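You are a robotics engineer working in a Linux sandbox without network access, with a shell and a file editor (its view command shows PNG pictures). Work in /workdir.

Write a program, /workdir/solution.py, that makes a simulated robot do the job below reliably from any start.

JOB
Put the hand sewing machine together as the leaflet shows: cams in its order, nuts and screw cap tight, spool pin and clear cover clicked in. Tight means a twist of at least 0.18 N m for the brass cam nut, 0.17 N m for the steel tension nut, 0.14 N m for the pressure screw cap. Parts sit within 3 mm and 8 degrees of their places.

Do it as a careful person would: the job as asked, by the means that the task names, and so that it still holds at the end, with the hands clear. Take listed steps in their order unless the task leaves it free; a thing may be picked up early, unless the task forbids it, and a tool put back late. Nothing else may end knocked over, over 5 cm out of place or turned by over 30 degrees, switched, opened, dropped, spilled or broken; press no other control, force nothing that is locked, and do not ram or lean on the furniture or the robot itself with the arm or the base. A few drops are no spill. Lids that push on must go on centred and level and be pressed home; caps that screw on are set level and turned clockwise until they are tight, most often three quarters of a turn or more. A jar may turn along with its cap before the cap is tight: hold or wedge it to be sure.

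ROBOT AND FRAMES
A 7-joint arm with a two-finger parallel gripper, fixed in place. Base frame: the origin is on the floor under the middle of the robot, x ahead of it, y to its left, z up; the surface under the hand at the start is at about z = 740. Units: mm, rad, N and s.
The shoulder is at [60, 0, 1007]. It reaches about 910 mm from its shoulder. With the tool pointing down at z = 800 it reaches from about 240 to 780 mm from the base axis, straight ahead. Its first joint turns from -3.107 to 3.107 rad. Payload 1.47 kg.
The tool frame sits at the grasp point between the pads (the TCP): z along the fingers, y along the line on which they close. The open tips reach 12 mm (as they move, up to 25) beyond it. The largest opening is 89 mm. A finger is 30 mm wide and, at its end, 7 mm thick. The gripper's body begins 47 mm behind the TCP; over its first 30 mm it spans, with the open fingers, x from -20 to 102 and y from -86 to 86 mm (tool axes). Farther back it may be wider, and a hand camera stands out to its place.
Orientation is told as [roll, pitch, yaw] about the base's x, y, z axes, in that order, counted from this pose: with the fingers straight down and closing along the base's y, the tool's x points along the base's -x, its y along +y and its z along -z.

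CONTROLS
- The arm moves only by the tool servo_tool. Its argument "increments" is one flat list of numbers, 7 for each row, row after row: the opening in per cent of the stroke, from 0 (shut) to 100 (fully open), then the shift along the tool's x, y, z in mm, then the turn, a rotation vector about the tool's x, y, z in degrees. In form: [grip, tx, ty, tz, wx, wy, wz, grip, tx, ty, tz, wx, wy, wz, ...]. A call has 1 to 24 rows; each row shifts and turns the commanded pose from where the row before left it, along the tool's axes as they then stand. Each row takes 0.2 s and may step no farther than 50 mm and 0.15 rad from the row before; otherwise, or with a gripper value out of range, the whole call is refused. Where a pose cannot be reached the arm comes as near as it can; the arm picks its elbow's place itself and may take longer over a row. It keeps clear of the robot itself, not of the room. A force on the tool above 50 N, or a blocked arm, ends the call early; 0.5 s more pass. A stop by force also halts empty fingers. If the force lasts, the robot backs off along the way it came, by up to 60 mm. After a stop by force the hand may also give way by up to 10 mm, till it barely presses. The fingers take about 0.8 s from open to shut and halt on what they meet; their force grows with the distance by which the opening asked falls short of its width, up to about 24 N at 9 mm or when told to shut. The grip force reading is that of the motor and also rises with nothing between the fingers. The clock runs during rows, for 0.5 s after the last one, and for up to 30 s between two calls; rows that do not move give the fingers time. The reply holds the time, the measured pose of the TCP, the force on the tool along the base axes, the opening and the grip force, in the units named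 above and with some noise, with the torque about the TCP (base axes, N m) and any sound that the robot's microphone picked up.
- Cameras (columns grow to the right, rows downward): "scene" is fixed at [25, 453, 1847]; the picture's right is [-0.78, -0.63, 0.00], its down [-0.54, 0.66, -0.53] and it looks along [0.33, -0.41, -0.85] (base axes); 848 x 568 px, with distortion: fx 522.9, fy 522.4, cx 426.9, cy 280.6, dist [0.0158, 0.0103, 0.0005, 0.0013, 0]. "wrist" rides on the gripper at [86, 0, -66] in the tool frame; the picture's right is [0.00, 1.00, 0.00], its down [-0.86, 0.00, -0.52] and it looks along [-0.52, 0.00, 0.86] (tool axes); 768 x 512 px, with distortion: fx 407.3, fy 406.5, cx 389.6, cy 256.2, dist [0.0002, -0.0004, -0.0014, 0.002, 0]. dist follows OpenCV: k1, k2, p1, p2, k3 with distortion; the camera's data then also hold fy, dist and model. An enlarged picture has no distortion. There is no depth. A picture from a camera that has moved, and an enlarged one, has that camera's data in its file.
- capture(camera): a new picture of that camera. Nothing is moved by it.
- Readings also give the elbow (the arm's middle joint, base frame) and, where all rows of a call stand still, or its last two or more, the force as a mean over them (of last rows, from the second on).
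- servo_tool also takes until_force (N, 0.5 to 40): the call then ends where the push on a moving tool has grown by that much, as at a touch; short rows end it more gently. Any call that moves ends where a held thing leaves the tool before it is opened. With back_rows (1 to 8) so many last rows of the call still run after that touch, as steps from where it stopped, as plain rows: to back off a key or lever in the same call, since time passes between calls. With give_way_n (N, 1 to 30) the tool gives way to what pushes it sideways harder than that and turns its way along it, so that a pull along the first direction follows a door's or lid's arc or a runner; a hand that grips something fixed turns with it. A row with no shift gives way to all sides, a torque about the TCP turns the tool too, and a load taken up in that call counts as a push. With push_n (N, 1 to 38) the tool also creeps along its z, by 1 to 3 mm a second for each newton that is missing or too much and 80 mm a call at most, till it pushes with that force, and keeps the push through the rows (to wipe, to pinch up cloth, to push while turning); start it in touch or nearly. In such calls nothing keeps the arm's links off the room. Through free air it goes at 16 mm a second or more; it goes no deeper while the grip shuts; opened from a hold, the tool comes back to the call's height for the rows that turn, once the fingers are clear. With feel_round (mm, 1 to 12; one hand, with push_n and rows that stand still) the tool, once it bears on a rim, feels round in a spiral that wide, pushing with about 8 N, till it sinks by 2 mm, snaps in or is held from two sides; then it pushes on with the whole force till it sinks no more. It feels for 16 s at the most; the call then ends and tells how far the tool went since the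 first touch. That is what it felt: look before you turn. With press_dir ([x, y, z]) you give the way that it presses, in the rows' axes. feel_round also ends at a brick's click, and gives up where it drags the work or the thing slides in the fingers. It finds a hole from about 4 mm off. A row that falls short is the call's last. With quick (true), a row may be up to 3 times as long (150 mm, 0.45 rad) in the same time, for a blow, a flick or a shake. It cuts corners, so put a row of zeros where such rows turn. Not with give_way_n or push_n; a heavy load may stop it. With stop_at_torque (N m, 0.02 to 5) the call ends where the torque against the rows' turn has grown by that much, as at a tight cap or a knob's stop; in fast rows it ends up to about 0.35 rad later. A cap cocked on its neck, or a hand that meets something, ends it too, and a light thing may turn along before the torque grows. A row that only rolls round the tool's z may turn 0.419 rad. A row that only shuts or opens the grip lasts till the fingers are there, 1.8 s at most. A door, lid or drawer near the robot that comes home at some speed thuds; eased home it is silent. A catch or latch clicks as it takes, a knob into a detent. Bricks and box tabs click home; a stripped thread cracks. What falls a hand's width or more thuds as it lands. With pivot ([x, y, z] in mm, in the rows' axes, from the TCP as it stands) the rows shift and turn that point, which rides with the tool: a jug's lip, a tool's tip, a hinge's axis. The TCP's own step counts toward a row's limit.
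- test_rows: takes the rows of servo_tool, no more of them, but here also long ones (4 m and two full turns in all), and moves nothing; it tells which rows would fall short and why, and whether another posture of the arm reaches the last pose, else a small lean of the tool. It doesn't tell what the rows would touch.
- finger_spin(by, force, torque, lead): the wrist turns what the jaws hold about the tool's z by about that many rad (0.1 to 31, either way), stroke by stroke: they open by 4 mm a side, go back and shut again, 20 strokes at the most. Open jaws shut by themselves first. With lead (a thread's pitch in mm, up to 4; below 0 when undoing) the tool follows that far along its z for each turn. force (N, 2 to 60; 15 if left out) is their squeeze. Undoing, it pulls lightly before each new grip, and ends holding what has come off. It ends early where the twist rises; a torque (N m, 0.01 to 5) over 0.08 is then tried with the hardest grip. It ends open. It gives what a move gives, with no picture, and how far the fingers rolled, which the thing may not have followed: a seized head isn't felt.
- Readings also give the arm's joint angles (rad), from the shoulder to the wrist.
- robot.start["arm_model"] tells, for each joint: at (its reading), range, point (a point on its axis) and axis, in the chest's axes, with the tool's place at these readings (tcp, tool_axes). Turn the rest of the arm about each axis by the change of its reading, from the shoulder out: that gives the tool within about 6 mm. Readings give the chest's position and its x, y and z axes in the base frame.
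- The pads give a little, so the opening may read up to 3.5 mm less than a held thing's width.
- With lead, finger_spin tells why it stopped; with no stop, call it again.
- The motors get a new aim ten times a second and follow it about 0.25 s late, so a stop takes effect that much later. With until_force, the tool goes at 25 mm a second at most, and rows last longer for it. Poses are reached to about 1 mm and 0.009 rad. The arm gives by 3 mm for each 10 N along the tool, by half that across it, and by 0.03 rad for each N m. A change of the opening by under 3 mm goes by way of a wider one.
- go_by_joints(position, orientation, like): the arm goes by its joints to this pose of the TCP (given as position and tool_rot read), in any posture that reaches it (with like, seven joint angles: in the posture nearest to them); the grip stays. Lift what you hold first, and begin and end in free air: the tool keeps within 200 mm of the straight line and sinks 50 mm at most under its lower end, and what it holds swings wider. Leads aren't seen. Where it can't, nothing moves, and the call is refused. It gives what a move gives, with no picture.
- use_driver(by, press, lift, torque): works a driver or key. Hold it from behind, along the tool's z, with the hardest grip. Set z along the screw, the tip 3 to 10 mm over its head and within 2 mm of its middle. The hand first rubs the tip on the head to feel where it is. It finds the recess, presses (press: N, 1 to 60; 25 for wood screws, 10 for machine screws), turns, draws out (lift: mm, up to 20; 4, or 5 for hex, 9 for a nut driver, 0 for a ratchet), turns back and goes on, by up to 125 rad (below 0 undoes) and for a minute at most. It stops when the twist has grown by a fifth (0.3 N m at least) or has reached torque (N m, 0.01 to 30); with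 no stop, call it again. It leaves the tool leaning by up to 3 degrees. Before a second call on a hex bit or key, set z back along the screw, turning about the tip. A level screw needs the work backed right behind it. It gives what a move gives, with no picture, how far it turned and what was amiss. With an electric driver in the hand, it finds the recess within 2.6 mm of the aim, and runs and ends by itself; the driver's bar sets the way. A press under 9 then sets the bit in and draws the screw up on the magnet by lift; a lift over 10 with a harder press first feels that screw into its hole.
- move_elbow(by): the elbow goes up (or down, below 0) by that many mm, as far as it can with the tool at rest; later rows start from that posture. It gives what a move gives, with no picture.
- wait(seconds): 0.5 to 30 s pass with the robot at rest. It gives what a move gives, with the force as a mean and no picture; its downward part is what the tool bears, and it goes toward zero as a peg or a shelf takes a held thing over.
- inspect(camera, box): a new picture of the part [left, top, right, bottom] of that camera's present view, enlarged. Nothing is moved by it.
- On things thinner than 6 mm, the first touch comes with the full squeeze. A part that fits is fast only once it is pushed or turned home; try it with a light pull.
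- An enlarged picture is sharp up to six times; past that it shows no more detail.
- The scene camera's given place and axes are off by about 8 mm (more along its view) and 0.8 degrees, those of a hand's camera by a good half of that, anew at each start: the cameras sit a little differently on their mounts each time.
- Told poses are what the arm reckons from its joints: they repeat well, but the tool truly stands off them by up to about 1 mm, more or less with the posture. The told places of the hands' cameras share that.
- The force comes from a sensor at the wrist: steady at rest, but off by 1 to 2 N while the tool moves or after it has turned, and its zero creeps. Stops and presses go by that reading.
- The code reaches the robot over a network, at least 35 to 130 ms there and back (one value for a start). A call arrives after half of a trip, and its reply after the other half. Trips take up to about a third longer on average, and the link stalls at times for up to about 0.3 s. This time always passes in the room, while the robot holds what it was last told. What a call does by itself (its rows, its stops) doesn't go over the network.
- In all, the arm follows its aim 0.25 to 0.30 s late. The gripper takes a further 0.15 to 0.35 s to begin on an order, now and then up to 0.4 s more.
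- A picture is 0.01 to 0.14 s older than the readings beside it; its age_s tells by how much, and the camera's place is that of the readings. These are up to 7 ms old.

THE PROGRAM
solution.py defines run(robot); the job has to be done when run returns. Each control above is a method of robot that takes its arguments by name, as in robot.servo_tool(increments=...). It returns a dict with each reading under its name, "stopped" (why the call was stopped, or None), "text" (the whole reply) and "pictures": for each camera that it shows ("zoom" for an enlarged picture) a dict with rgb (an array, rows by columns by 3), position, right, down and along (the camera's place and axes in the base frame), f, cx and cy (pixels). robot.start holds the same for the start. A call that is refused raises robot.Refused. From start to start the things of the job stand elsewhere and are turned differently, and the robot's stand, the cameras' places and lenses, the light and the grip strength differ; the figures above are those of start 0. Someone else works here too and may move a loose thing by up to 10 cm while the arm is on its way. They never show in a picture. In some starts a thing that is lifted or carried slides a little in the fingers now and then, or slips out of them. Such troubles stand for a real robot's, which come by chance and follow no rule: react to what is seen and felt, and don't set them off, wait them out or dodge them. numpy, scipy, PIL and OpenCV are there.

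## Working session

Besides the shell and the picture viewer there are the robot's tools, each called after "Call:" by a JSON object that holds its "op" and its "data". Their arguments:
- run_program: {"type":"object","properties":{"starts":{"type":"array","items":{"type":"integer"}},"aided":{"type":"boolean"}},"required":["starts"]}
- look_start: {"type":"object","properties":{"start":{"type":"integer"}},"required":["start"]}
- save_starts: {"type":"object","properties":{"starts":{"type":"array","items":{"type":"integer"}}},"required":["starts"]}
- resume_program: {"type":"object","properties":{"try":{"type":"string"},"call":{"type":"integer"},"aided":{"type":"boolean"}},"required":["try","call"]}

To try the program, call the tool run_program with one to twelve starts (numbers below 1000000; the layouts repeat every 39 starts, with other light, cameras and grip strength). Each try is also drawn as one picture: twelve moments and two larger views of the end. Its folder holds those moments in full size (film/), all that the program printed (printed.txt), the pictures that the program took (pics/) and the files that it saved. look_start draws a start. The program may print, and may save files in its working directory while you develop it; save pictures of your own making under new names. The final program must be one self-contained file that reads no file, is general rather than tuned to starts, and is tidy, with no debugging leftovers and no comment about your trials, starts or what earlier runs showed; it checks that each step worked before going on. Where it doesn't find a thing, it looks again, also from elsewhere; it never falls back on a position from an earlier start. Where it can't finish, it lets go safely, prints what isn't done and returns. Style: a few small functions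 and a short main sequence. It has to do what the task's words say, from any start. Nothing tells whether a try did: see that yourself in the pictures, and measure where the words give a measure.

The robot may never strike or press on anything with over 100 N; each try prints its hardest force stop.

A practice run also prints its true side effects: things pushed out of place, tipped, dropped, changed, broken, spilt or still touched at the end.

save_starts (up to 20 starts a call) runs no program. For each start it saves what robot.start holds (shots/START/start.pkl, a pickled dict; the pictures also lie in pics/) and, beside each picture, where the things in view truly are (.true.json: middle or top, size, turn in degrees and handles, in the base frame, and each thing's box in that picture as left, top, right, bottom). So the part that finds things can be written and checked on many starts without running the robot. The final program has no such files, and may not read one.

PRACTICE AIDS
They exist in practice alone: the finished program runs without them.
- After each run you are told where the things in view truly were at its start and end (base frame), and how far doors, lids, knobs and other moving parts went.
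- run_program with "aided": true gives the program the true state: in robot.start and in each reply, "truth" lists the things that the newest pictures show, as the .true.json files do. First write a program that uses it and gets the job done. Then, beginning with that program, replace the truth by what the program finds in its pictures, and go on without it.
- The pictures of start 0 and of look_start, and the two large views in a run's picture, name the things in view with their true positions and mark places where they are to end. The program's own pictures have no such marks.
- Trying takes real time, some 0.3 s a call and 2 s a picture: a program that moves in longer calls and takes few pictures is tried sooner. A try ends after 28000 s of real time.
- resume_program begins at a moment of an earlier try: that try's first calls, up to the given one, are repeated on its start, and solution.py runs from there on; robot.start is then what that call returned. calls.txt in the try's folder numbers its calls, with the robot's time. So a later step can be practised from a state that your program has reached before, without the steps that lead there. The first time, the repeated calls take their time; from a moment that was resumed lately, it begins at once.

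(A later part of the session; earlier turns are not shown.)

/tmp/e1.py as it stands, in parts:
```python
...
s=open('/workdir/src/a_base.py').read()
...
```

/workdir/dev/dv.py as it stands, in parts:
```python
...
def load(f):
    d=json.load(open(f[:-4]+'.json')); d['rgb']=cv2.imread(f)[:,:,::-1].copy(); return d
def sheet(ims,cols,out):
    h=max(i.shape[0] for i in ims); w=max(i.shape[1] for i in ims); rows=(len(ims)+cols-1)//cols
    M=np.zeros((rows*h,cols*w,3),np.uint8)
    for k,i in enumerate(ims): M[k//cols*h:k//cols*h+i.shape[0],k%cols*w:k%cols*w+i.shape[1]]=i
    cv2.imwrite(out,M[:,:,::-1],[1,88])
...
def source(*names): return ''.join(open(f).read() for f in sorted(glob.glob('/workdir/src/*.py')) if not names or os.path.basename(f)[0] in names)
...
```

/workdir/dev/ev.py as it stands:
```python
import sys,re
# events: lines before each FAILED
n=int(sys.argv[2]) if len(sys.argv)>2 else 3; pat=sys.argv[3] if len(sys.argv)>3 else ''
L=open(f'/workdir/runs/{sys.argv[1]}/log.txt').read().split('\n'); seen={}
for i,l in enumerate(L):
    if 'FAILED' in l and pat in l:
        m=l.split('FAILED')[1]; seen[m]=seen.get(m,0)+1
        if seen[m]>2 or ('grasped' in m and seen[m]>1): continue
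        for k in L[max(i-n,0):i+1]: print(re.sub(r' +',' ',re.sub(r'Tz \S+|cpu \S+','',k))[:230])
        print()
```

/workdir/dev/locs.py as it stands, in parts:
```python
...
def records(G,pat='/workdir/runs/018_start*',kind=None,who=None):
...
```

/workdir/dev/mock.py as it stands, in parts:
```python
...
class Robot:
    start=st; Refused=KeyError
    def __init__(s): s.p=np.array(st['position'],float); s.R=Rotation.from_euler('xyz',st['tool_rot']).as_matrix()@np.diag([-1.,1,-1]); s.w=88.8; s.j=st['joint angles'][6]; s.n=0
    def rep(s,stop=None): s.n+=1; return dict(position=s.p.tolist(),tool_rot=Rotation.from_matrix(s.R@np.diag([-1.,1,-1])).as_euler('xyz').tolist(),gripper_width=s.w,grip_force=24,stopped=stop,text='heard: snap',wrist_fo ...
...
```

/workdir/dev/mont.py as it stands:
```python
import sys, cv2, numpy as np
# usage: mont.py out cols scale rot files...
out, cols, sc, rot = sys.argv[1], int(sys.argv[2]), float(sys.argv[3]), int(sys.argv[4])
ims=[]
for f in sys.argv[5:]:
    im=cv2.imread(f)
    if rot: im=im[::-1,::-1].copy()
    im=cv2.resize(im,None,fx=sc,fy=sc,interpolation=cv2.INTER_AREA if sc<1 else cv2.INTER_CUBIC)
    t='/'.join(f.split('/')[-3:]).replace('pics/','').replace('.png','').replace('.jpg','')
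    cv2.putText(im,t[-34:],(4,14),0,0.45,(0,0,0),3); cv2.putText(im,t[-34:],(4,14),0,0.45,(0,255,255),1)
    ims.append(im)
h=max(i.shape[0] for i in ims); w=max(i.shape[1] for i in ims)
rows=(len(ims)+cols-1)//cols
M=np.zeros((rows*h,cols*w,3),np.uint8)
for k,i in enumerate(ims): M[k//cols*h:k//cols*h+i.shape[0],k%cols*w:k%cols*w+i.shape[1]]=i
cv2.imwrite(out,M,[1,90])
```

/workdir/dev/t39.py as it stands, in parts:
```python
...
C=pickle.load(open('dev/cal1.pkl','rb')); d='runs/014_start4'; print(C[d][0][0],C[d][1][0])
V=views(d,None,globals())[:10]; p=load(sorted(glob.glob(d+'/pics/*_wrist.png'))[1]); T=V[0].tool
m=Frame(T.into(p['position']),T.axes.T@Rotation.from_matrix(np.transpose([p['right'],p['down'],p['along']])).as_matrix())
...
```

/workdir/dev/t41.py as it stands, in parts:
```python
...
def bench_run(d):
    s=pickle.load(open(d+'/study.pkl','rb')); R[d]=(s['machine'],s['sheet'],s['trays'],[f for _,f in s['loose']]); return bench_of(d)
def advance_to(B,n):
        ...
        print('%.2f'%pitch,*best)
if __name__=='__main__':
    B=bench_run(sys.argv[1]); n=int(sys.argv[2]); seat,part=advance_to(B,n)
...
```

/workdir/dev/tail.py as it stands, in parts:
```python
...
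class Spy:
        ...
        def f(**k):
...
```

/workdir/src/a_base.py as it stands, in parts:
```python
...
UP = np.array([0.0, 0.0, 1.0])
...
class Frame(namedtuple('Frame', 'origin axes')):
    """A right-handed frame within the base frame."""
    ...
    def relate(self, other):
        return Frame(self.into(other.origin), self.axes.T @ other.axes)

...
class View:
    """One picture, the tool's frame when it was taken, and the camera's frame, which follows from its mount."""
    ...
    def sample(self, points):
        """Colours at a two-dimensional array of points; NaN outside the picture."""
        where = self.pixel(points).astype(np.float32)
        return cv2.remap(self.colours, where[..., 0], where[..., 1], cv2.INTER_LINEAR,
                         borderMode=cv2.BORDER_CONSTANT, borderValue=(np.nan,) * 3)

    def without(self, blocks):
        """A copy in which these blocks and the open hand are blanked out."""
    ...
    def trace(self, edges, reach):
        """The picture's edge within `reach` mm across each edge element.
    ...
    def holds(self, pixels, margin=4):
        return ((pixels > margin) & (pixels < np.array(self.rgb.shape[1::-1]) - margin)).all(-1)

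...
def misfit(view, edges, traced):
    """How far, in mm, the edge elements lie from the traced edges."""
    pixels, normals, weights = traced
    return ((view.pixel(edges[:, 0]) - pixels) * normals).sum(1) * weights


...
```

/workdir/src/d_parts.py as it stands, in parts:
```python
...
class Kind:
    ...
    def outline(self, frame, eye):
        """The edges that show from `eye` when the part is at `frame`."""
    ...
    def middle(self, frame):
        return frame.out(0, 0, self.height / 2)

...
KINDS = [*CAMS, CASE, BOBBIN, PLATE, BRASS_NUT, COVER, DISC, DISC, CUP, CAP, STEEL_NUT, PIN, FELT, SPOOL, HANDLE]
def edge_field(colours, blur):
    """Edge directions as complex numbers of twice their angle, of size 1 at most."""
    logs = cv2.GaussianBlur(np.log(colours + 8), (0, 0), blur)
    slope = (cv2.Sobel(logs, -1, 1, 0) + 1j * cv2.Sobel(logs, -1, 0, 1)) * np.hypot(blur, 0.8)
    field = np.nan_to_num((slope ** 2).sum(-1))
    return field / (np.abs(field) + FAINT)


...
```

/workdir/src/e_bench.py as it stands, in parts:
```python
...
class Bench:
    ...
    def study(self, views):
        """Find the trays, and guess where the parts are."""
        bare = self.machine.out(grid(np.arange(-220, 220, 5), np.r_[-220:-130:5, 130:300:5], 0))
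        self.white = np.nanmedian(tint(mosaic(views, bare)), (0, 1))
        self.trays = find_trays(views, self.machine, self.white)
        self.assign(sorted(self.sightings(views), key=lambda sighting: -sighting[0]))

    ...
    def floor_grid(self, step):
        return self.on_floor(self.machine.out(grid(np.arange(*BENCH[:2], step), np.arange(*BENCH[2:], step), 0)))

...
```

```bash
cd /workdir; for s in 3 10 1 8; do echo "== $s"; grep -c REFUSED runs/025_start$s/log.txt; grep -c astray runs/025_start$s/log.txt; grep END runs/025_start$s/log.txt | cut -c1-60; done; grep -h "REFUSED" runs/025_start*/log.txt | cut -c1-200 | head; sed -n 1,40p runs/025_start3/log.txt | cut -c1-200
```

```text
== 3
0
1
 406.9 #266 END real 459 ['blue cam', 'green cam', 'red cam'
== 10
0
16
1090.2 #672 END real 1488 []
== 1
0
14
1156.3 #709 END real 1415 ['screw cap', 'steel tension nut',
== 8
0
53
2086.2 #1146 END real 2770 ['spool pin', 'spool felt', 'thre
   4.0 #1    . servo 17  [ 222.1  252.1 1160.8] F [ 1.6 -1.7  6. ] Tz 0.0 w 88.8 0.1 j [ 1.  -0.5 -0.   2.  -0.   1.7  0. ] | 
   4.9 #2    . go_by 0  [ 222.   252.3 1160.6] F [ 1.3 -1.9  5.9] Tz 0.0 w 88.8 0.0 j [ 1.  -0.5 -0.   2.  -0.   1.7  0. ] | 
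   6.2 #3    . go_by 0  [ 315.   214.6 1183.6] F [ 0.6 -2.3  6.5] Tz 0.09 w 88.8 0.0 j [ 0.7 -0.7  0.   2.1  0.   1.4 -0. ] | 
   7.4 #4    . go_by 0  [ 397.1  142.5 1207.6] F [-0.4 -2.9  6.4] Tz 0.21 w 88.8 0.1 j [ 0.4 -0.8  0.   2.2  0.   1.1 -0. ] | 
   8.5 #5    . wait 0 {'seconds': 0.5} [ 397.1  142.7 1207.1] F [-0.4 -2.4  6.2] Tz 0.18 w 88.8 0.1 j [ 0.4 -0.8  0.   2.2  0.   1.1 -0. ] | 
  11.4 #7    . go_by 0  [ 414.3  377.9 1102.6] F [-0.7 -2.9  5.6] Tz 0.16 w 88.8 0.1 j [ 0.8 -0.3  0.   2.2 -0.   0.6  0.1] | 
  12.6 #8    . wait 0 {'seconds': 0.5} [ 414.3  377.9 1102.6] F [-0.8 -2.8  5.6] Tz 0.15 w 88.8 0.1 j [ 0.8 -0.3  0.   2.2 -0.   0.6  0.1] | 
  14.9 #10    . servo 1  [ 414.3  378.7 1119.1] F [-0.8 -3.   5.6] Tz 0.16 w 88.8 0.1 j [ 0.8 -0.3  0.   2.2 -0.   0.6  0.1] | 
  15.8 #11    . go_by 0  [ 413.3  382.4 1111.7] F [-0.8 -2.9  6. ] Tz 0.15 w 88.8 0.0 j [ 0.8 -0.3  0.   2.2 -0.   0.6  0.1] | 
  16.9 #12    . wait 0 {'seconds': 0.5} [ 413.2  382.2 1111.5] F [-1.1 -2.9  5.9] Tz 0.13 w 88.8 0.1 j [ 0.8 -0.3  0.   2.2 -0.   0.6  0.1] | 
  18.8 #14    . go_by 0  [ 434.1  372.4 1113. ] F [-0.4 -2.4  6.1] Tz 0.2 w 88.8 0.0 j [ 0.6 -0.2  0.3  2.  -0.4  0.9  0.9] | 
  20.3 #15    . go_by 0  [ 453.9  360.9 1114.8] F [-0.1 -1.8  5.8] Tz 0.13 w 88.8 0.0 j [ 1.2  0.1 -0.2  1.7 -0.5  1.3  1.5] | 
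  21.4 #16    . wait 0 {'seconds': 0.5} [ 453.8  361.  1114.6] F [ 0.4 -1.8  5.9] Tz 0.11 w 88.8 0.0 j [ 1.2  0.1 -0.2  1.7 -0.5  1.3  1.5] | 
  23.3 #18    . go_by 0  [ 430.9  388.2 1114.3] F [-0.1 -2.5  6.2] Tz 0.19 w 88.8 0.1 j [ 0.7 -0.2  0.2  2.  -0.3  0.8  0.6] | 
  25.4 #19    . go_by 0  [ 405.6  413.6 1115. ] F [-0.5 -3.   5. ] Tz 0.06 w 88.8 0.0 j [ 0.9 -0.2 -0.1  2.   0.2  0.8 -0.5] | 
  27.3 #20    . go_by 0  [ 378.1  437.7 1115. ] F [-0.6 -2.9  3.5] Tz -0.13 w 88.8 0.2 j [ 0.5  0.   0.3  1.7  0.5  1.3 -1.4] | 
  28.4 #21    . wait 0 {'seconds': 0.5} [ 378.   437.4 1115. ] F [-0.7 -2.9  3.2] Tz -0.14 w 88.8 0.0 j [ 0.5  0.   0.3  1.7  0.5  1.3 -1.4] | 
  30.9 #23    . go_by 0  [ 149.8  602.  1123.9] F [-0.1 -2.8  4.9] Tz 0.03 w 88.8 0.0 j [ 1.4  0.1  0.1  1.6 -0.   1.   0. ] | 
  32.0 #24    . wait 0 {'seconds': 0.5} [ 150.4  602.  1123.8] F [ 0.  -2.7  4.8] Tz 0.03 w 88.8 0.0 j [ 1.4  0.1  0.1  1.6 -0.   1.   0. ] | 
  33.5 #26    . go_by 0  [ 225.   365.9 1146.7] F [ 0.9 -2.   5.4] Tz 0.02 w 88.8 0.0 j [ 1.2 -0.3 -0.   1.9 -0.   1.5  0. ] | 
  34.6 #27    . wait 0 {'seconds': 0.5} [ 224.1  366.1 1146.8] F [ 1.1 -2.   5.4] Tz 0.02 w 88.8 0.1 j [ 1.2 -0.3 -0.   1.9 -0.   1.5  0. ] | 
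  36.5 #29    . go_by 0  [ 401.4  636.3 1119.6] F [-0.4 -2.7  5.5] Tz 0.08 w 88.8 0.0 j [ 1.1  0.5 -0.   1.2  0.   0.9 -0. ] | 
  37.6 #30    . wait 0 {'seconds': 0.5} [ 401.2  637.1 1119.9] F [-0.6 -2.9  5.2] Tz 0.07 w 88.8 0.0 j [ 1.1  0.5 -0.   1.2  0.   0.9 -0. ] | 
  39.8 #32    . go_by 0  [ 613.2  422.6 1120.1] F [-0.2 -2.7  6.2] Tz 0.17 w 88.8 0.1 j [ 0.6  0.4  0.   1.4 -0.   0.9  0. ] | 
  39.8 #32      astray [-1.2  1.9  0.2] deg 0.2
  40.9 #33    . wait 0 {'seconds': 0.5} [ 613.1  423.1 1119.6] F [-0.3 -2.9  5.9] Tz 0.18 w 88.8 0.1 j [ 0.6  0.4  0.   1.4 -0.   0.9  0. ] | 
  43.5 #35    . go_by 0  [ 399.8  187.1 1146.4] F [ 1.  -2.   6.3] Tz 0.02 w 88.8 0.0 j [ 0.5 -0.4 -0.   1.9 -0.   1.5  0. ] | 
  44.6 #36    . wait 0 {'seconds': 0.5} [ 399.8  187.1 1146.5] F [ 0.9 -2.2  6.3] Tz 0.03 w 88.8 0.0 j [ 0.5 -0.4 -0.   1.9 -0.   1.5  0. ] | 
  46.2 #38    . go_by 0  [ 648.3   69.8 1126.7] F [ 0.3 -2.3  6. ] Tz 0.13 w 88.8 0.1 j [ 0.2  0.1 -0.1  1.6  0.   1.  -0. ] | 
  47.3 #39    . wait 0 {'seconds': 0.5} [ 648.    70.8 1126.7] F [ 0.2 -2.4  6.1] Tz 0.13 w 88.8 0.0 j [ 0.2  0.1 -0.1  1.6  0.   1.  -0. ] | 
  48.9 #41    . go_by 0  [ 769.9  173.9 1119.6] F [-0.2 -2.3  5.7] Tz 0.17 w 88.8 0.0 j [ 0.3  0.5 -0.   1.1  0.   1.  -0. ] | 
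  50.0 #42    . wait 0 {'seconds': 0.5} [ 770.3  173.7 1119.6] F [-0.4 -2.3  6.2] Tz 0.17 w 88.8 0.1 j [ 0.3  0.5 -0.   1.1  0.   1.  -0. ] | 
  54.8 #44    . go_by 0  [ 742.9  111.7 1152.4] F [-2.1 -3.4  5.1] Tz 0.13 w 88.8 0.0 j [-0.5  0.3  0.6  1.5  0.6  0.7 -1.1] | 
  55.9 #45    . wait 0 {'seconds': 0.5} [ 742.9  111.4 1151.9] F [-1.7 -3.2  5.3] Tz 0.14 w 88.8 0.2 j [-0.5  0.3  0.6  1.5  0.6  0.7 -1.1] | 
  55.9 #47 STUDY [425.6 402.3 740.5] -44.96 [ 88.2  -2.1 -75.7] ['b', 'y', 'r', 'w', 'g']
  72.7 #48    . go_by 0  [ 702.6  -19.1 1152.5] F [-0.4 -2.7  5.9] Tz 0.19 w 88.8 0.0 j [-0.3  0.2  0.2  1.4  0.2  1.  -0.5] | 
  74.2 #49    . go_by 0  [ 639.  -130.6 1152.1] F [ 1.  -2.1  6.1] Tz 0.05 w 88.8 0.1 j [-0.3  0.4  0.   1.1  0.   1.5 -0.1] | 
  75.2 #50    . wait 0 {'seconds': 0.5} [ 639.2 -130.1 1151.8] F [ 0.6 -2.4  6.2] Tz 0.04 w 88.8 0.1 j [-0.3  0.4  0.   1.1  0.   1.5 -0.1] | 
  75.2 #51 LOC 1 examine crank handle d [-3.5 -3.8  0. ] rot [ 0.   0.  -0.1] sup 0.80 truth-fit [ 0.1 -0.2  0.3] tilt 90 cpu 1.2
  78.4 #52    . go_by 0  [ 619.6  -93.6 1157.1] F [ 1.1 -2.3  6.4] Tz 0.02 w 88.8 0.1 j [-0.2  0.3  0.1  1.1 -0.   1.6 -0.1] | 
```

```bash
cd /workdir; grep -n "LOC\|FAILED\|CHANGES\|PLAN\|STEP" runs/025_start3/log.txt | sed -n 18,50p | cut -c1-210
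```

```text
91: 129.4 #103 LOC 18 examine green cam d [-0.5  0.4 -0. ] rot [0.  0.  2.9] sup 0.92 truth-fit [-0.3 -0.8 -0.5] tilt 0 cpu 0.6
94: 132.3 #106 LOC 19 examine red cam d [-0.6  1.   0. ] rot [ 0.  -0.  -1.2] sup 0.93 truth-fit [-1.  -0.  -0.5] tilt 0 cpu 0.6
96: 132.3 #106 === STEP bobbin case real 165
97: 132.3 #106 PLAN bobbin case [-309.2  -53.7    9. ] zaxis 1.0 h -0.08 lean 0.20 -> h 1.28 lean 0.20 foot [ 2.   0.  32.9] cpu 1.3
101: 141.2 #110 LOC 20 sight bobbin case d [-0.5  0.3 -0. ] rot [ 0.  0. -0.] sup 0.94 truth-fit [-0.4 -1.  -1.1] tilt 0 cpu 0.1
105: 148.7 #113 FAILED the bobbin case is not in the fingers
112: 158.2 #120 LOC 21 look_on_post bobbin case d [-0.1  0.  -2.8] rot [ 0.  0. -0.] sup 0.32 truth-fit [-211.4  -24.7  -28.3] tilt 0 cpu 0.1
115: 161.4 #123 LOC 22 examine bobbin case d [0. 0. 0.] rot [0. 0. 0.] sup 0.00 truth-fit [-6.9 42.3 -1.1] tilt 0 cpu 0.1
140: 199.9 #157 CHANGES [[-167.0, -84.0, 60.0], [-342.0, -28.0, 9.0], [-380.0, -43.0, 9.0], [-221.0, -53.0, 9.0], [-63.0, -58.0, 60.0], [137.0, -91.0, 60.0]]
144: 206.0 #161 LOC 23 examine bobbin case d [10.9  6.4  0. ] rot [ 0. -0.  0.] sup 0.28 truth-fit [-97.3 157.4 -52.6] tilt 0 cpu 0.1
145: 206.0 #161 LOC 24 examine bobbin case d [ 14.7 -13.8   0. ] rot [-0.   0.  45.3] sup 0.68 truth-fit [-98.9 172.3 -61.8] tilt 0 cpu 6.2
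146: 206.0 #161 LOC 25 examine bobbin case d [11.   7.5  0. ] rot [-0. -0. -0.] sup 0.33 truth-fit [-97.4 156.3 -52.6] tilt 0 cpu 0.1
147: 206.0 #161 PLAN bobbin case [-152.2  -88.3   77.3] zaxis -0.0 None cpu 0.4
148: 206.0 #161 PLAN bobbin case [-152.2  -88.3   77.3] zaxis -0.0 None cpu 2.1
149: 206.0 #161 PLAN bobbin case [-152.2  -88.3   77.3] zaxis -0.0 None cpu 1.8
150: 206.0 #161 PLAN bobbin case [-152.2  -88.3   77.3] zaxis -0.0 None cpu 1.6
151: 206.0 #161 PLAN bobbin case [-152.2  -88.3   77.3] zaxis -0.0 None cpu 1.8
152: 206.0 #161 PLAN bobbin case [-152.2  -88.3   77.3] zaxis -0.0 h -0.36 lean -0.10 -> h 0.00 lean -0.10 foot [-10.    0.   17.2] cpu 0.1
156: 227.3 #165 LOC 26 sight bobbin case d [ 5.1  7.  -0. ] rot [-0.  0. -2.] sup 0.25 truth-fit [-104.2  165.4  -61.8] tilt 0 cpu 0.1
157: 227.3 #165 FAILED the bobbin case is not where it was seen
164: 235.5 #172 LOC 27 look_on_post bobbin case d [-0.1  0.1 -2.1] rot [-0.  0. -0.] sup 0.31 truth-fit [-211.5  -24.8  -29. ] tilt 0 cpu 0.1
167: 237.9 #175 LOC 28 examine bobbin case d [ 0.5  0.  -0. ] rot [ 0.  -0.  -0.5] sup 0.74 truth-fit [-99.4 172.3 -61.8] tilt 0 cpu 1.6
168: 237.9 #175 PLAN bobbin case [-151.9  -87.9   77.3] zaxis 0.0 None cpu 0.4
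169: 237.9 #175 PLAN bobbin case [-151.9  -87.9   77.3] zaxis 0.0 None cpu 2.0
170: 237.9 #175 PLAN bobbin case [-151.9  -87.9   77.3] zaxis 0.0 None cpu 1.7
171: 237.9 #175 PLAN bobbin case [-151.9  -87.9   77.3] zaxis 0.0 None cpu 1.6
172: 237.9 #175 PLAN bobbin case [-151.9  -87.9   77.3] zaxis 0.0 None cpu 1.7
173: 237.9 #175 PLAN bobbin case [-151.9  -87.9   77.3] zaxis 0.0 h -0.37 lean -0.10 -> h 0.00 lean -0.10 foot [-10.    0.   17.2] cpu 0.3
177: 251.7 #179 LOC 29 sight bobbin case d [ 0.  -0.1  0. ] rot [ 0.  -0.   0.4] sup 0.22 truth-fit [-99.4 172.3 -61.8] tilt 0 cpu 0.1
178: 251.7 #179 FAILED the bobbin case is not where it was seen
185: 259.7 #186 LOC 30 look_on_post bobbin case d [-0.1  0.1 -1. ] rot [-0.  0. -0.] sup 0.35 truth-fit [-211.5  -24.8  -30.1] tilt 0 cpu 0.1
188: 262.1 #189 LOC 31 examine bobbin case d [-0.1  0.2 -0. ] rot [ 0. -0.  0.] sup 0.75 truth-fit [-99.3 172.1 -61.8] tilt 0 cpu 1.7
189: 262.1 #189 PLAN bobbin case [-152.1  -87.9   77.3] zaxis 0.0 None cpu 0.4
```

```bash
cd /workdir; cat dev/locs.py; d=runs/025_start3; python3 dev/mont.py v/a.jpg 3 1.1 0 $d/loc_022*.jpg $d/loc_024*.jpg $d/loc_026*.jpg $d/loc_028*.jpg; ls $d/pics | tr '\n' ' ' | cut -c1-1500
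```

```text
from dv import *
def records(G,pat='/workdir/runs/018_start*',kind=None,who=None):
    F=G['Frame']
    for d in sorted(glob.glob(pat)):
        zs=sorted(glob.glob(d+'/pics/*zoom*.png'),key=lambda f:int(os.path.basename(f).split('_')[0]))
        fs=sorted(glob.glob(d+'/loc_*.pkl'))
        for k,f in enumerate(fs):
            r=pickle.load(open(f,'rb')); r['dir']=d
            if (kind and r['kind'] not in kind) or (who and r['who'] not in who): continue
            pic=dict(r['pic'],rgb=cv2.imdecode(r['pic']['png'],1)) if 'pic' in r else load(zs[k-len(fs)])
            for k in('tool','eye','expected','pivot','found'): r[k]=F(*r[k])
            T=r['tool']; r['view']=G['View'](pic,T,F(T.into(r['eye'].origin),T.axes.T@r['eye'].axes))
            yield r
000_scene.json 000_scene.png 000_wrist.json 000_wrist.png 007_wrist.json 007_wrist.png 011_wrist.json 011_wrist.png 016_wrist.json 016_wrist.png 020_wrist.json 020_wrist.png 027_wrist.json 027_wrist.png 030_wrist.json 030_wrist.png 034_wrist.json 034_wrist.png 037_wrist.json 037_wrist.png 041_wrist.json 041_wrist.png 044_wrist.json 044_wrist.png 048_wrist.json 048_wrist.png 051_wrist.json 051_wrist.png 055_wrist.json 055_wrist.png 056_zoom.json 056_zoom.png 061_zoom.json 061_zoom.png 065_zoom.json 065_zoom.png 068_zoom.json 068_zoom.png 072_zoom.json 072_zoom.png 075_zoom.json 075_zoom.png 079_zoom.json 079_zoom.png 082_zoom.json 082_zoom.png 086_zoom.json 086_zoom.png 089_zoom.json 089_zoom.png 094_zoom.json 094_zoom.png 098_zoom.json 098_zoom.png 101_zoom.json 101_zoom.png 105_zoom.json 105_zoom.png 108_zoom.json 108_zoom.png 112_zoom.json 112_zoom.png 115_zoom.json 115_zoom.png 118_zoom.json 118_zoom.png 122_zoom.json 122_zoom.png 125_zoom.json 125_zoom.png 130_zoom.json 130_zoom.png 142_zoom.json 142_zoom.png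 145_zoom.json 145_zoom.png 150_wrist.json 150_wrist.png 154_wrist.json 154_wrist.png 160_wrist.json 160_wrist.png 163_wrist.json 163_wrist.png 167_wrist.json 167_wrist.png 170_wrist.json 170_wrist.png 173_wrist.json 173_wrist.png 176_wrist.json 176_wrist.png 180_wrist.json 180_wrist.png 183_wrist.json 183_wrist.png 188_zoom.json 188_zoom.png 193_zoom.json 193_zoom.png 201_zoom.json 201_zoom.png 204_zoom.json 204_zoom.png 209_zoom.json 209_zoom.png 216_zoom.json 216_z
```

View /workdir/v/a.jpg

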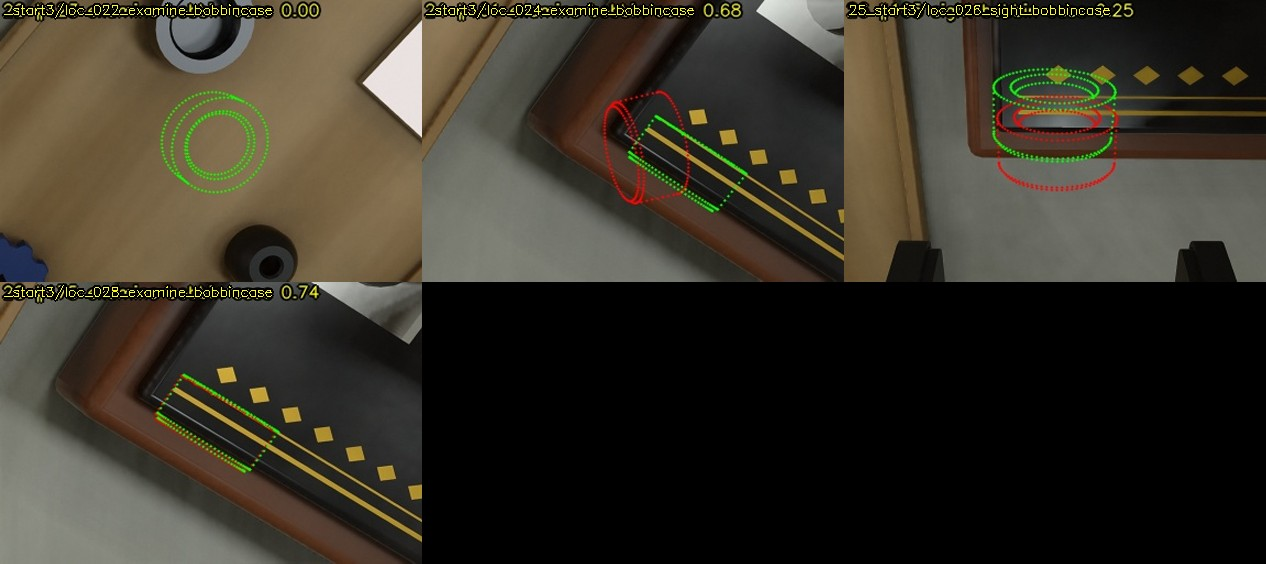

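```bash
cd /workdir; cat > dev/t44.py <<'E'
from locs import *
exec(source()); G=globals(); K={k.name:k for k in KINDS}
from scipy.linalg import eigvalsh
out=[]
for pat in sys.argv[2:]:
  for r in records(G,'/workdir/runs/%s*'%pat):
    k=K[r['kind']]; v=r['view']; f=r['found']; e=k.outline(f,v.eye.origin); tr=v.trace(e,0.5)
    ok=(abs(misfit(v,e,tr))<0.3)&(tr[2]>0); n=tr[1]; h=v.holds(tr[0])
    if h.sum()<5: continue
    ev=eigvalsh(n[ok].T@n[ok],n[h].T@n[h]+1e-6*np.eye(2))*min(1,h.sum()/(len(e)/2))
    # direction bins
    b=((np.arctan2(n[:,1],n[:,0])%np.pi)/np.pi*8).astype(int)%8
    bins=np.mean([ok[h&(b==i)].mean() for i in range(8) if (h&(b==i)).sum()>3] or [0])
    err=min([np.linalg.norm(np.array(t['centre'])-k.middle(f)) for t in r['truth']] or [np.nan])
    out.append((r['dir'][-11:],r['n'],r['who'],r['kind'],f.upright,r['sup'],ev[0],np.sqrt(max(ev[0]*ev[1],0)),bins,err))
pickle.dump(out,open(sys.argv[1],'wb'))
E
export OMP_NUM_THREADS=1; python3 dev/t44.py /tmp/s0.pkl 022 024_start1 024_start8 & python3 dev/t44.py /tmp/s1.pkl 025 024_start3; wait
python3 - <<'E'
import pickle,numpy as np,collections
np.set_printoptions(suppress=True,precision=2,linewidth=200)
o=pickle.load(open('/tmp/s0.pkl','rb'))+pickle.load(open('/tmp/s1.pkl','rb'))
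for who in('examine','sight','feel_hold','look_on_post'):
  for up in(True,False):
    for name,sel in(('true',lambda e:e<3.5),('false',lambda e:e>8)):
        a=np.array([r[5:9] for r in o if r[2]==who and r[4]==up and sel(r[9])])
        if len(a): print(who,'up' if up else 'lying',name,len(a),*[np.percentile(a[:,i],[0,3,10,50] if name=='true' else [50,90,97,100]) for i in range(4)])
E
```

```text
examine up true 220 [0.47 0.54 0.79 0.9 ] [0.47 0.52 0.73 0.88] [0.48 0.54 0.79 0.91] [0.47 0.52 0.79 0.89]
examine up false 157 [0.16 0.36 0.49 0.58] [0.06 0.31 0.44 0.57] [0.12 0.35 0.49 0.61] [0.11 0.3  0.37 0.57]
examine lying true 20 [0.68 0.68 0.71 0.79] [0.45 0.46 0.47 0.7 ] [0.62 0.63 0.64 0.78] [0.6  0.6  0.61 0.77]
examine lying false 32 [0.37 0.73 0.75 0.77] [0.15 0.36 0.41 0.46] [0.29 0.51 0.54 0.54] [0.34 0.66 0.69 0.73]
sight up true 151 [0.51 0.6  0.79 0.92] [0.44 0.53 0.73 0.9 ] [0.5  0.59 0.8  0.92] [0.49 0.59 0.78 0.9 ]
sight up false 3 [0.17 0.38 0.41 0.43] [0.05 0.29 0.33 0.35] [0.12 0.37 0.41 0.43] [0.19 0.41 0.44 0.46]
sight lying true 13 [0.55 0.55 0.56 0.63] [0.38 0.38 0.38 0.43] [0.49 0.5  0.51 0.6 ] [0.49 0.49 0.5  0.61]
sight lying false 8 [0.24 0.26 0.26 0.26] [0.22 0.24 0.24 0.24] [0.24 0.26 0.27 0.28] [0.23 0.27 0.28 0.28]
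feel_hold up true 141 [0.63 0.68 0.75 0.86] [0.51 0.57 0.7  0.84] [0.58 0.62 0.75 0.86] [0.6  0.66 0.73 0.85]
feel_hold up false 2 [0.26 0.29 0.3  0.3 ] [0.15 0.18 0.19 0.19] [0.22 0.26 0.26 0.26] [0.22 0.25 0.25 0.25]
feel_hold lying true 5 [0.71 0.71 0.71 0.79] [0.57 0.59 0.62 0.7 ] [0.66 0.67 0.68 0.78] [0.64 0.64 0.67 0.77]
look_on_post up true 191 [0.58 0.61 0.65 0.76] [0.53 0.55 0.6  0.7 ] [0.59 0.61 0.65 0.75] [0.39 0.6  0.66 0.78]
look_on_post up false 100 [0.36 0.52 0.55 0.65] [0.29 0.46 0.52 0.54] [0.35 0.53 0.56 0.61] [0.29 0.46 0.48 0.55]
look_on_post lying true 5 [0.82 0.82 0.83 0.85] [0.77 0.77 0.77 0.81] [0.8  0.8  0.81 0.84] [0.8  0.81 0.81 0.85]
look_on_post lying false 11 [0.31 0.38 0.41 0.42] [0.28 0.32 0.33 0.33] [0.32 0.38 0.39 0.4 ] [0.3  0.4  0.42 0.43]
```

```bash
cd /workdir; cat > dev/t45.py <<'E'
from t41 import *
import re
d=sys.argv[1]; B=bench_run(d); s=pickle.load(open(d+'/study.pkl','rb')); mount=Frame(*s['mount'])
fs=sorted(glob.glob(d+'/pics/*_wrist.png'),key=lambda f:int(os.path.basename(f).split('_')[0]))
st=load(fs[0]); 
def camframe(p): return Frame(np.array(p['position']),np.transpose([p['right'],p['down'],p['along']]))
first=[load(f) for f in fs[3:13]]
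told=Frame(*s['tools'][0]).relate(camframe(first[0]))
def mk(p):
    c=camframe(p); ax=c.axes@told.axes.T; return View(p,Frame(c.origin-ax@told.origin,ax),mount)
k=int(sys.argv[2]); B.first_views=[mk(p) for p in first]; new=[mk(load(f)) for f in fs[14+10*k:24+10*k]]
if __name__=='__main__':
    points=B.floor_grid(1.5); ims=[]; news=[]
    for a,b in zip(B.first_views,new):
        print((a.tool.origin-b.tool.origin),np.degrees(Rotation.from_matrix(a.tool.axes@b.tool.axes.T).magnitude()).round(2))
        old,nw=(np.abs(edge_field(v.sample(points+6*UP),0.6)) for v in(a,b.without(B.fixed)))
        fresh=np.maximum(nw-cv2.dilate(old,np.ones((3,3)))-0.15,0); news.append(fresh)
        im=u8(b.sample(points+6*UP)*0.7); im[...,0]=np.maximum(im[...,0],u8(fresh*900)); ims.append(cv2.resize(im[::-1],None,fx=.7,fy=.7,interpolation=cv2.INTER_AREA))
    sheet(ims,3,'v/a.jpg')
E
python3 dev/t45.py runs/025_start3 0
```

```text
[ 8.54 -0.49 -9.5 ] 0.32
[ 7.09 -0.54 -9.53] 0.32
[ 7.22 -0.21 -9.59] 0.32
[ 7.15  0.57 -9.67] 0.79
[ 6.49  1.24 -9.14] 0.91
[ 8.34  0.31 -9.45] 0.56
[ 6.12  2.   -9.58] 0.52
[ 7.87  0.6  -9.91] 0.54
[ 6.81 -0.09 -9.19] 0.33
[  7.43   0.76 -10.22] 0.41
```

View /workdir/v/a.jpg

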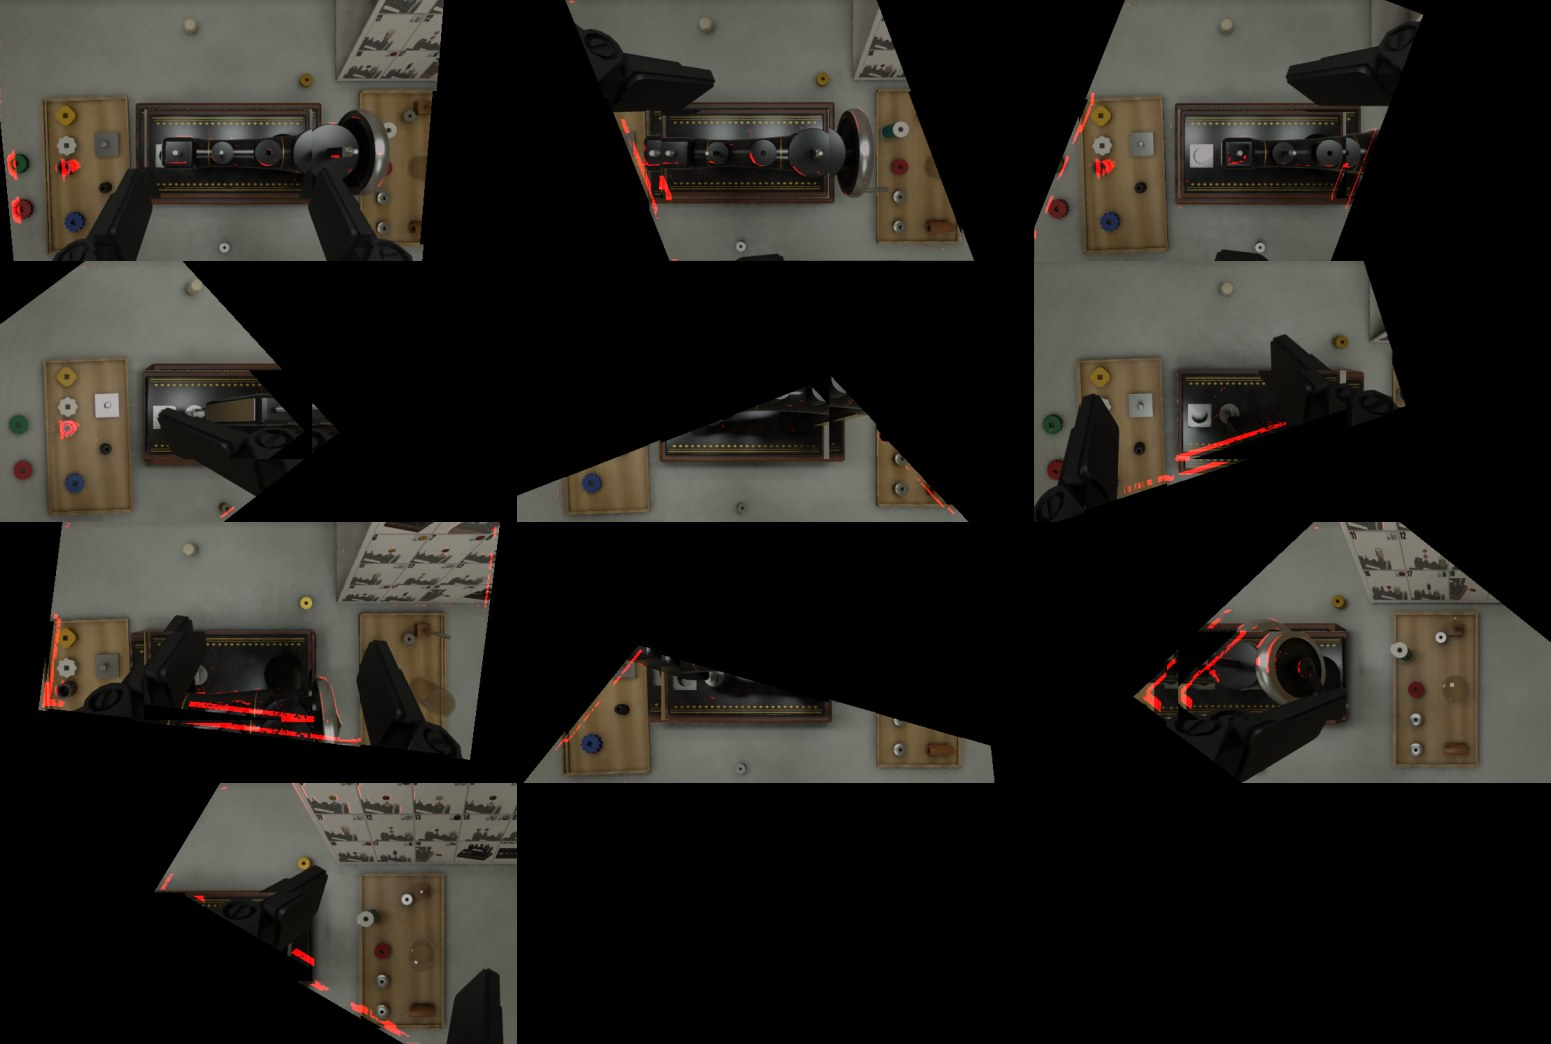

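```bash
cd /workdir; python3 dev/ev.py 025_start1 26 "clear cover"; python3 dev/ev.py 025_start1 12 "screw cap"; grep -n "screw cap" runs/025_start1/log.txt | grep "LOC\|PLAN" | head -20 | cut -c1-200
```

```text
 644.5 #415 lift 16.1 xy [0.1 0.6]
 645.9 #416 . servo 6 {'until_force': 6} [ 510. 316.3 1041.5] F [-1.1 -2.5 0.2] w 52.8 27.8 j [ 0.4 0.2 0.2 1.5 -0.1 1.3 0.1] | stopped in row 4: touch
 645.9 #416 lift 16.0 xy [0.1 0.5]
 663.1 #417 . servo 3 {'push_n': 8, 'feel_round': 3} [ 509.9 316.1 1040.2] F [-0.5 -0.6 8.2] w 52.4 26.9 j [ 0.4 0.2 0.2 1.6 -0.1 1.3 0.1] | the tool went since the first touch: [0.0, -0.1, -1.3]
 663.1 #417 lift 14.7 xy [0.1 0.7]
 666.6 #418 . servo 14 {'until_force': 15} [ 509.7 315.4 1088.4] F [-0.1 -0.1 -0.1] w 52.4 27.3 j [ 0.4 0.2 0.2 1.4 -0.1 1.5 0.1] | heard: pop
 666.6 #418 astray [-0.2 -0.7 -3.7] deg 0.6
 666.6 #418 ROUTE top 368 len 35 
 668.0 #419 . servo 3 [ 510.5 316.3 1095.3] F [-0.2 0. 0.3] w 52.4 27.3 j [ 0.4 0.3 0.2 1.3 -0.1 1.6 0.1] | 
 668.0 #420 LOC 54 feel_hold clear cover d [-0.4 -0.1 -5.8] rot [-0. 0.3 0. ] sup 0.30 truth-fit [-0. 0.1 -8.1] tilt 2 
 669.1 #421 . servo 1 [ 510.9 316.3 1088. ] F [-0.3 -0.2 0.1] w 52.4 27.1 j [ 0.4 0.3 0.2 1.3 -0.1 1.5 0.1] | 
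 669.9 #422 . servo 1 [ 510.8 316.4 1086. ] F [ 0.1 -0.1 -0.1] w 52.4 27.6 j [ 0.4 0.3 0.2 1.3 -0.1 1.5 0.1] | 
 669.9 #422 lift 60.5 xy [ 0.1 -0.5]
 673.4 #423 . servo 16 {'until_force': 6} [ 510.2 316.4 1039.9] F [-1.9 -1.1 -0.1] w 52.4 27.2 j [ 0.4 0.3 0.2 1.5 -0.1 1.4 0.1] | heard: snap / stopped in row 15: touch
 673.4 #423 lift 14.4 xy [-0.2 -0.4]
 690.6 #424 . servo 3 {'push_n': 8, 'feel_round': 3} [ 509.5 315.9 1038.8] F [5.4 4.1 5.4] w 52.8 28.3 j [ 0.4 0.2 0.2 1.5 -0.1 1.4 0. ] | the tool went since the first touch: [-0.6, -0.4, -1.3]
 690.6 #424 lift 13.3 xy [-0.2 -0.5]
 692.0 #425 . servo 5 {'until_force': 6} [ 509.5 315.9 1038.7] F [ 2. 2.1 -0.8] w 52.8 27.6 j [ 0.4 0.2 0.2 1.5 -0.1 1.3 0. ] | stopped in row 4: touch
 692.0 #425 lift 13.2 xy [-0.1 -0.4]
 709.4 #426 . servo 3 {'push_n': 8, 'feel_round': 3} [ 510.4 316.6 1037.7] F [-6.9 -6.7 10.8] w 52.8 27.6 j [ 0.4 0.3 0.3 1.5 -0.1 1.4 0. ] | the tool went since the first touch: [0.7, 0.7, -1.0]
 709.4 #426 lift 12.2 xy [ 0.1 -2.1]
 710.8 #427 . servo 5 {'until_force': 6} [ 510.6 316.5 1037.5] F [-2.9 -2.7 0.9] w 52.4 27.5 j [ 0.4 0.3 0.3 1.5 -0.1 1.4 0. ] | stopped in row 4: touch
 710.8 #427 lift 12.0 xy [-0. -2.1]
 728.0 #428 . servo 3 {'push_n': 8, 'feel_round': 3} [ 510.2 316.5 1036.5] F [ 1.1 -0.4 4.6] w 52.8 27.6 j [ 0.4 0.3 0.2 1.5 -0.1 1.4 0.1] | the tool went since the first touch: [-0.4, -0.2, -0.9]
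 728.0 #428 lift 11.0 xy [ 0. -1.6]
 731.4 #429 . servo 14 {'until_force': 15} [ 508.6 316. 1083.4] F [-0.1 0.4 -0.6] w 52.8 27.4 j [ 0.4 0.3 0.3 1.3 -0.1 1.5 0. ] | heard: pop
 731.4 #429 FAILED the clear cover does not go on

 866.3 #517 LOC 69 look_on_post spring cup d [ 0.2 -0.1 0.8] rot [-0. 0. -0.] sup 0.80 truth-fit [-0.7 -0.1 -0.9] tilt 0 
 866.3 #517 === STEP screw cap real 1132
 866.3 #517 PLAN screw cap [-258.6 -117.6 9. ] zaxis 1.0 h -0.07 lean -0.00 -> h 0.00 lean -0.00 foot [ 0. 0. 35.1] 
 867.9 #518 . servo 1 [ 418.6 407.6 1119.7] F [-0.4 -0.2 0.2] w 29.6 0.0 j [ 0.8 0.3 0.1 1.3 -0. 1.6 0.1] | 
 869.3 #519 . go_by 0 [ 158.9 501.9 1119.9] F [-0.2 0. 0. ] w 29.6 0.1 j [ 1.3 0.1 0.1 1.4 -0. 1.6 0.1] | 
 871.3 #520 . servo 7 [159.8 502.4 869.9] F [-0.1 -0.1 0.1] w 31.6 0.0 j [ 1.3 0.3 0.1 2. -0. 0.9 0.1] | 
 871.3 #521 LOC 70 sight screw cap d [-0.7 -0. 0. ] rot [0. 0. 0.] sup 0.75 
 874.5 #522 . servo 4 {'until_force': 8} [158.7 501.8 808.6] F [ 0. -0.2 0.5] w 31.6 0.0 j [ 1.3 0.4 0. 2.1 -0. 0.7 0.1] | 
 876.5 #523 . servo 7 {'until_force': 5} [158.7 501.7 784.4] F [ 0.1 0.7 -0.4] w 31.6 0.1 j [ 1.3 0.4 0. 2.1 -0. 0.7 0.1] | 
 878.0 #524 . servo 1 [158.8 501.7 784.6] F [ 0. 0.1 -0.3] w 24.1 27.4 j [ 1.3 0.4 0. 2.1 -0. 0.7 0.1] | 
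 878.0 #524 ROUTE top 305 len 385 
 882.6 #525 . servo 15 [ 377. 449.3 1030.2] F [ 0. 0.7 -0.3] w 0.0 22.6 j [ 1. 0.2 -0.1 1.6 0. 1.3 -0. ] | heard: thud / stopped in row 15: the held thing left the tool
 882.6 #525 FAILED the screw cap is not in the fingers

 936.9 #573 LOC 74 examine screw cap d [24.2 -5. 0. ] rot [ -0. -0. -135.] sup 0.76 
 936.9 #573 LOC 75 examine screw cap d [ 2.3 3.1 -0. ] rot [-0. 0. 0.] sup 0.36 
 936.9 #573 PLAN screw cap [-157.4 -73.5 72.7] zaxis 0.0 h -0.39 lean -0.59 -> h 1.19 lean 0.98 foot [ 9.3 -0. 29.3] 
 945.7 #574 . servo 1 [ 98.8 527.9 1150.3] F [ 0.1 -0.1 -0.4] w 31.6 0.1 j [ 1.5 0.1 0. 1.5 -0. 1.4 0.2] | 
 947.3 #575 . go_by 0 [ 245.4 443.9 1120. ] F [ 0.9 -0.6 -0.5] w 31.6 0.1 j [ 1.1 -0.4 0.1 2.2 -0.3 0.8 0.6] | 
 949.9 #576 . servo 6 [246.3 445.1 917.2] F [ 0.7 0.3 -0.6] w 31.6 0.2 j [ 0.9 -0.1 0.3 2.5 -0.8 0.3 1.1] | 
 949.9 #577 LOC 76 sight screw cap d [ 0.9 -4.8 -0. ] rot [-0. 0. -0.2] sup 0.46 
 953.5 #578 . servo 3 {'until_force': 8} [246.5 439.6 866.7] F [0. 0.2 0.2] w 31.6 0.0 j [ 0.8 0. 0.3 2.5 -1.2 0.2 1.5] | 
 954.4 #579 . servo 1 {'until_force': 8} [245.3 439.6 865.7] F [ 0. -0.1 0.2] w 31.6 0.0 j [ 0.8 0. 0.3 2.5 -1.2 0.2 1.5] | 
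 955.3 #580 . servo 1 {'until_force': 8} [246.5 439.5 865.6] F [-0.1 -0.2 -0.3] w 31.6 0.1 j [ 0.8 0. 0.3 2.5 -1.2 0.2 1.5] | 
 957.7 #581 . servo 9 {'until_force': 5} [245.6 440.1 832.4] F [ 0.2 -0.1 0.4] w 31.6 0.0 j [ 0.8 0.1 0.3 2.5 -1.5 0.2 1.8] | 
 959.1 #582 . servo 1 [246. 439.8 832.4] F [-0.3 0.1 0.2] w 0.0 22.8 j [ 0.8 0.1 0.3 2.5 -1.5 0.2 1.8] | 
 959.1 #582 FAILED the screw cap is not in the fingers

84: 115.4 #96 LOC 16 examine screw cap d [0.6 0.  0. ] rot [0. 0. 0.] sup 0.85  cpu 0.0
600: 866.3 #517 PLAN screw cap [-258.6 -117.6    9. ] zaxis 1.0 h -0.07 lean -0.00 -> h 0.00 lean -0.00 foot [ 0.   0.  35.1] cpu 0.5
604: 871.3 #521 LOC 70 sight screw cap d [-0.7 -0.   0. ] rot [0. 0. 0.] sup 0.75  cpu 0.1
617: 890.5 #532 LOC 71 look_on_post screw cap d [-0.3  0.5 -4.7] rot [-0. -0. -0.] sup 0.13  cpu 0.1
620: 894.1 #535 LOC 72 examine screw cap d [  9.3 -11.5   0. ] rot [0. 0. 0.] sup 0.08  cpu 0.0
649: 936.9 #573 LOC 73 examine screw cap d [6.3 4.6 0. ] rot [0. 0. 0.] sup 0.39  cpu 0.1
650: 936.9 #573 LOC 74 examine screw cap d [24.2 -5.   0. ] rot [  -0.   -0. -135.] sup 0.76  cpu 4.1
651: 936.9 #573 LOC 75 examine screw cap d [ 2.3  3.1 -0. ] rot [-0.  0.  0.] sup 0.36  cpu 0.1
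652: 936.9 #573 PLAN screw cap [-157.4  -73.5   72.7] zaxis 0.0 h -0.39 lean -0.59 -> h 1.19 lean 0.98 foot [ 9.3 -0.  29.3] cpu 1.7
656: 949.9 #577 LOC 76 sight screw cap d [ 0.9 -4.8 -0. ] rot [-0.   0.  -0.2] sup 0.46  cpu 0.1
669: 968.4 #589 LOC 77 look_on_post screw cap d [-0.2 -0.2 -3.8] rot [ 0. -0. -0.] sup 0.17  cpu 0.1
672: 971.6 #592 LOC 78 examine screw cap d [-1.1  0.7  0. ] rot [ 0. -0.  0.] sup 0.73  cpu 1.4
673: 971.6 #592 PLAN screw cap [-158.7  -73.8   72.7] zaxis -0.0 h -0.39 lean -0.59 -> h 1.19 lean 0.98 foot [ 9.3 -0.  29.3] cpu 1.8
677: 980.7 #596 LOC 79 sight screw cap d [ 0.6 -4.8 -0. ] rot [-0.   0.  -0.8] sup 0.53  cpu 0.1
688: 996.1 #606 LOC 80 look_on_post screw cap d [-0.2 -0.1 -3.7] rot [ 0. -0. -0.] sup 0.16  cpu 0.1
691: 998.6 #609 LOC 81 examine screw cap d [ 0.3 -0.8  0. ] rot [ 0.  -0.  -0.3] sup 0.75  cpu 1.3
692: 998.6 #609 PLAN screw cap [-157.9  -74.1   72.7] zaxis -0.0 h -0.40 lean -0.59 -> h 1.19 lean 0.98 foot [ 9.3 -0.  29.3] cpu 1.7
696:1007.4 #613 LOC 82 sight screw cap d [ 0.6 -4.7 -0. ] rot [-0.  0. -0.] sup 0.53  cpu 0.1
709:1025.2 #625 LOC 83 look_on_post screw cap d [-0.2 -0.3 -3.3] rot [ 0. -0. -0.] sup 0.14  cpu 0.0
712:1027.6 #628 LOC 84 examine screw cap d [ 0.8 -0.5  0. ] rot [ 0.  -0.   0.1] sup 0.67  cpu 1.2
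```

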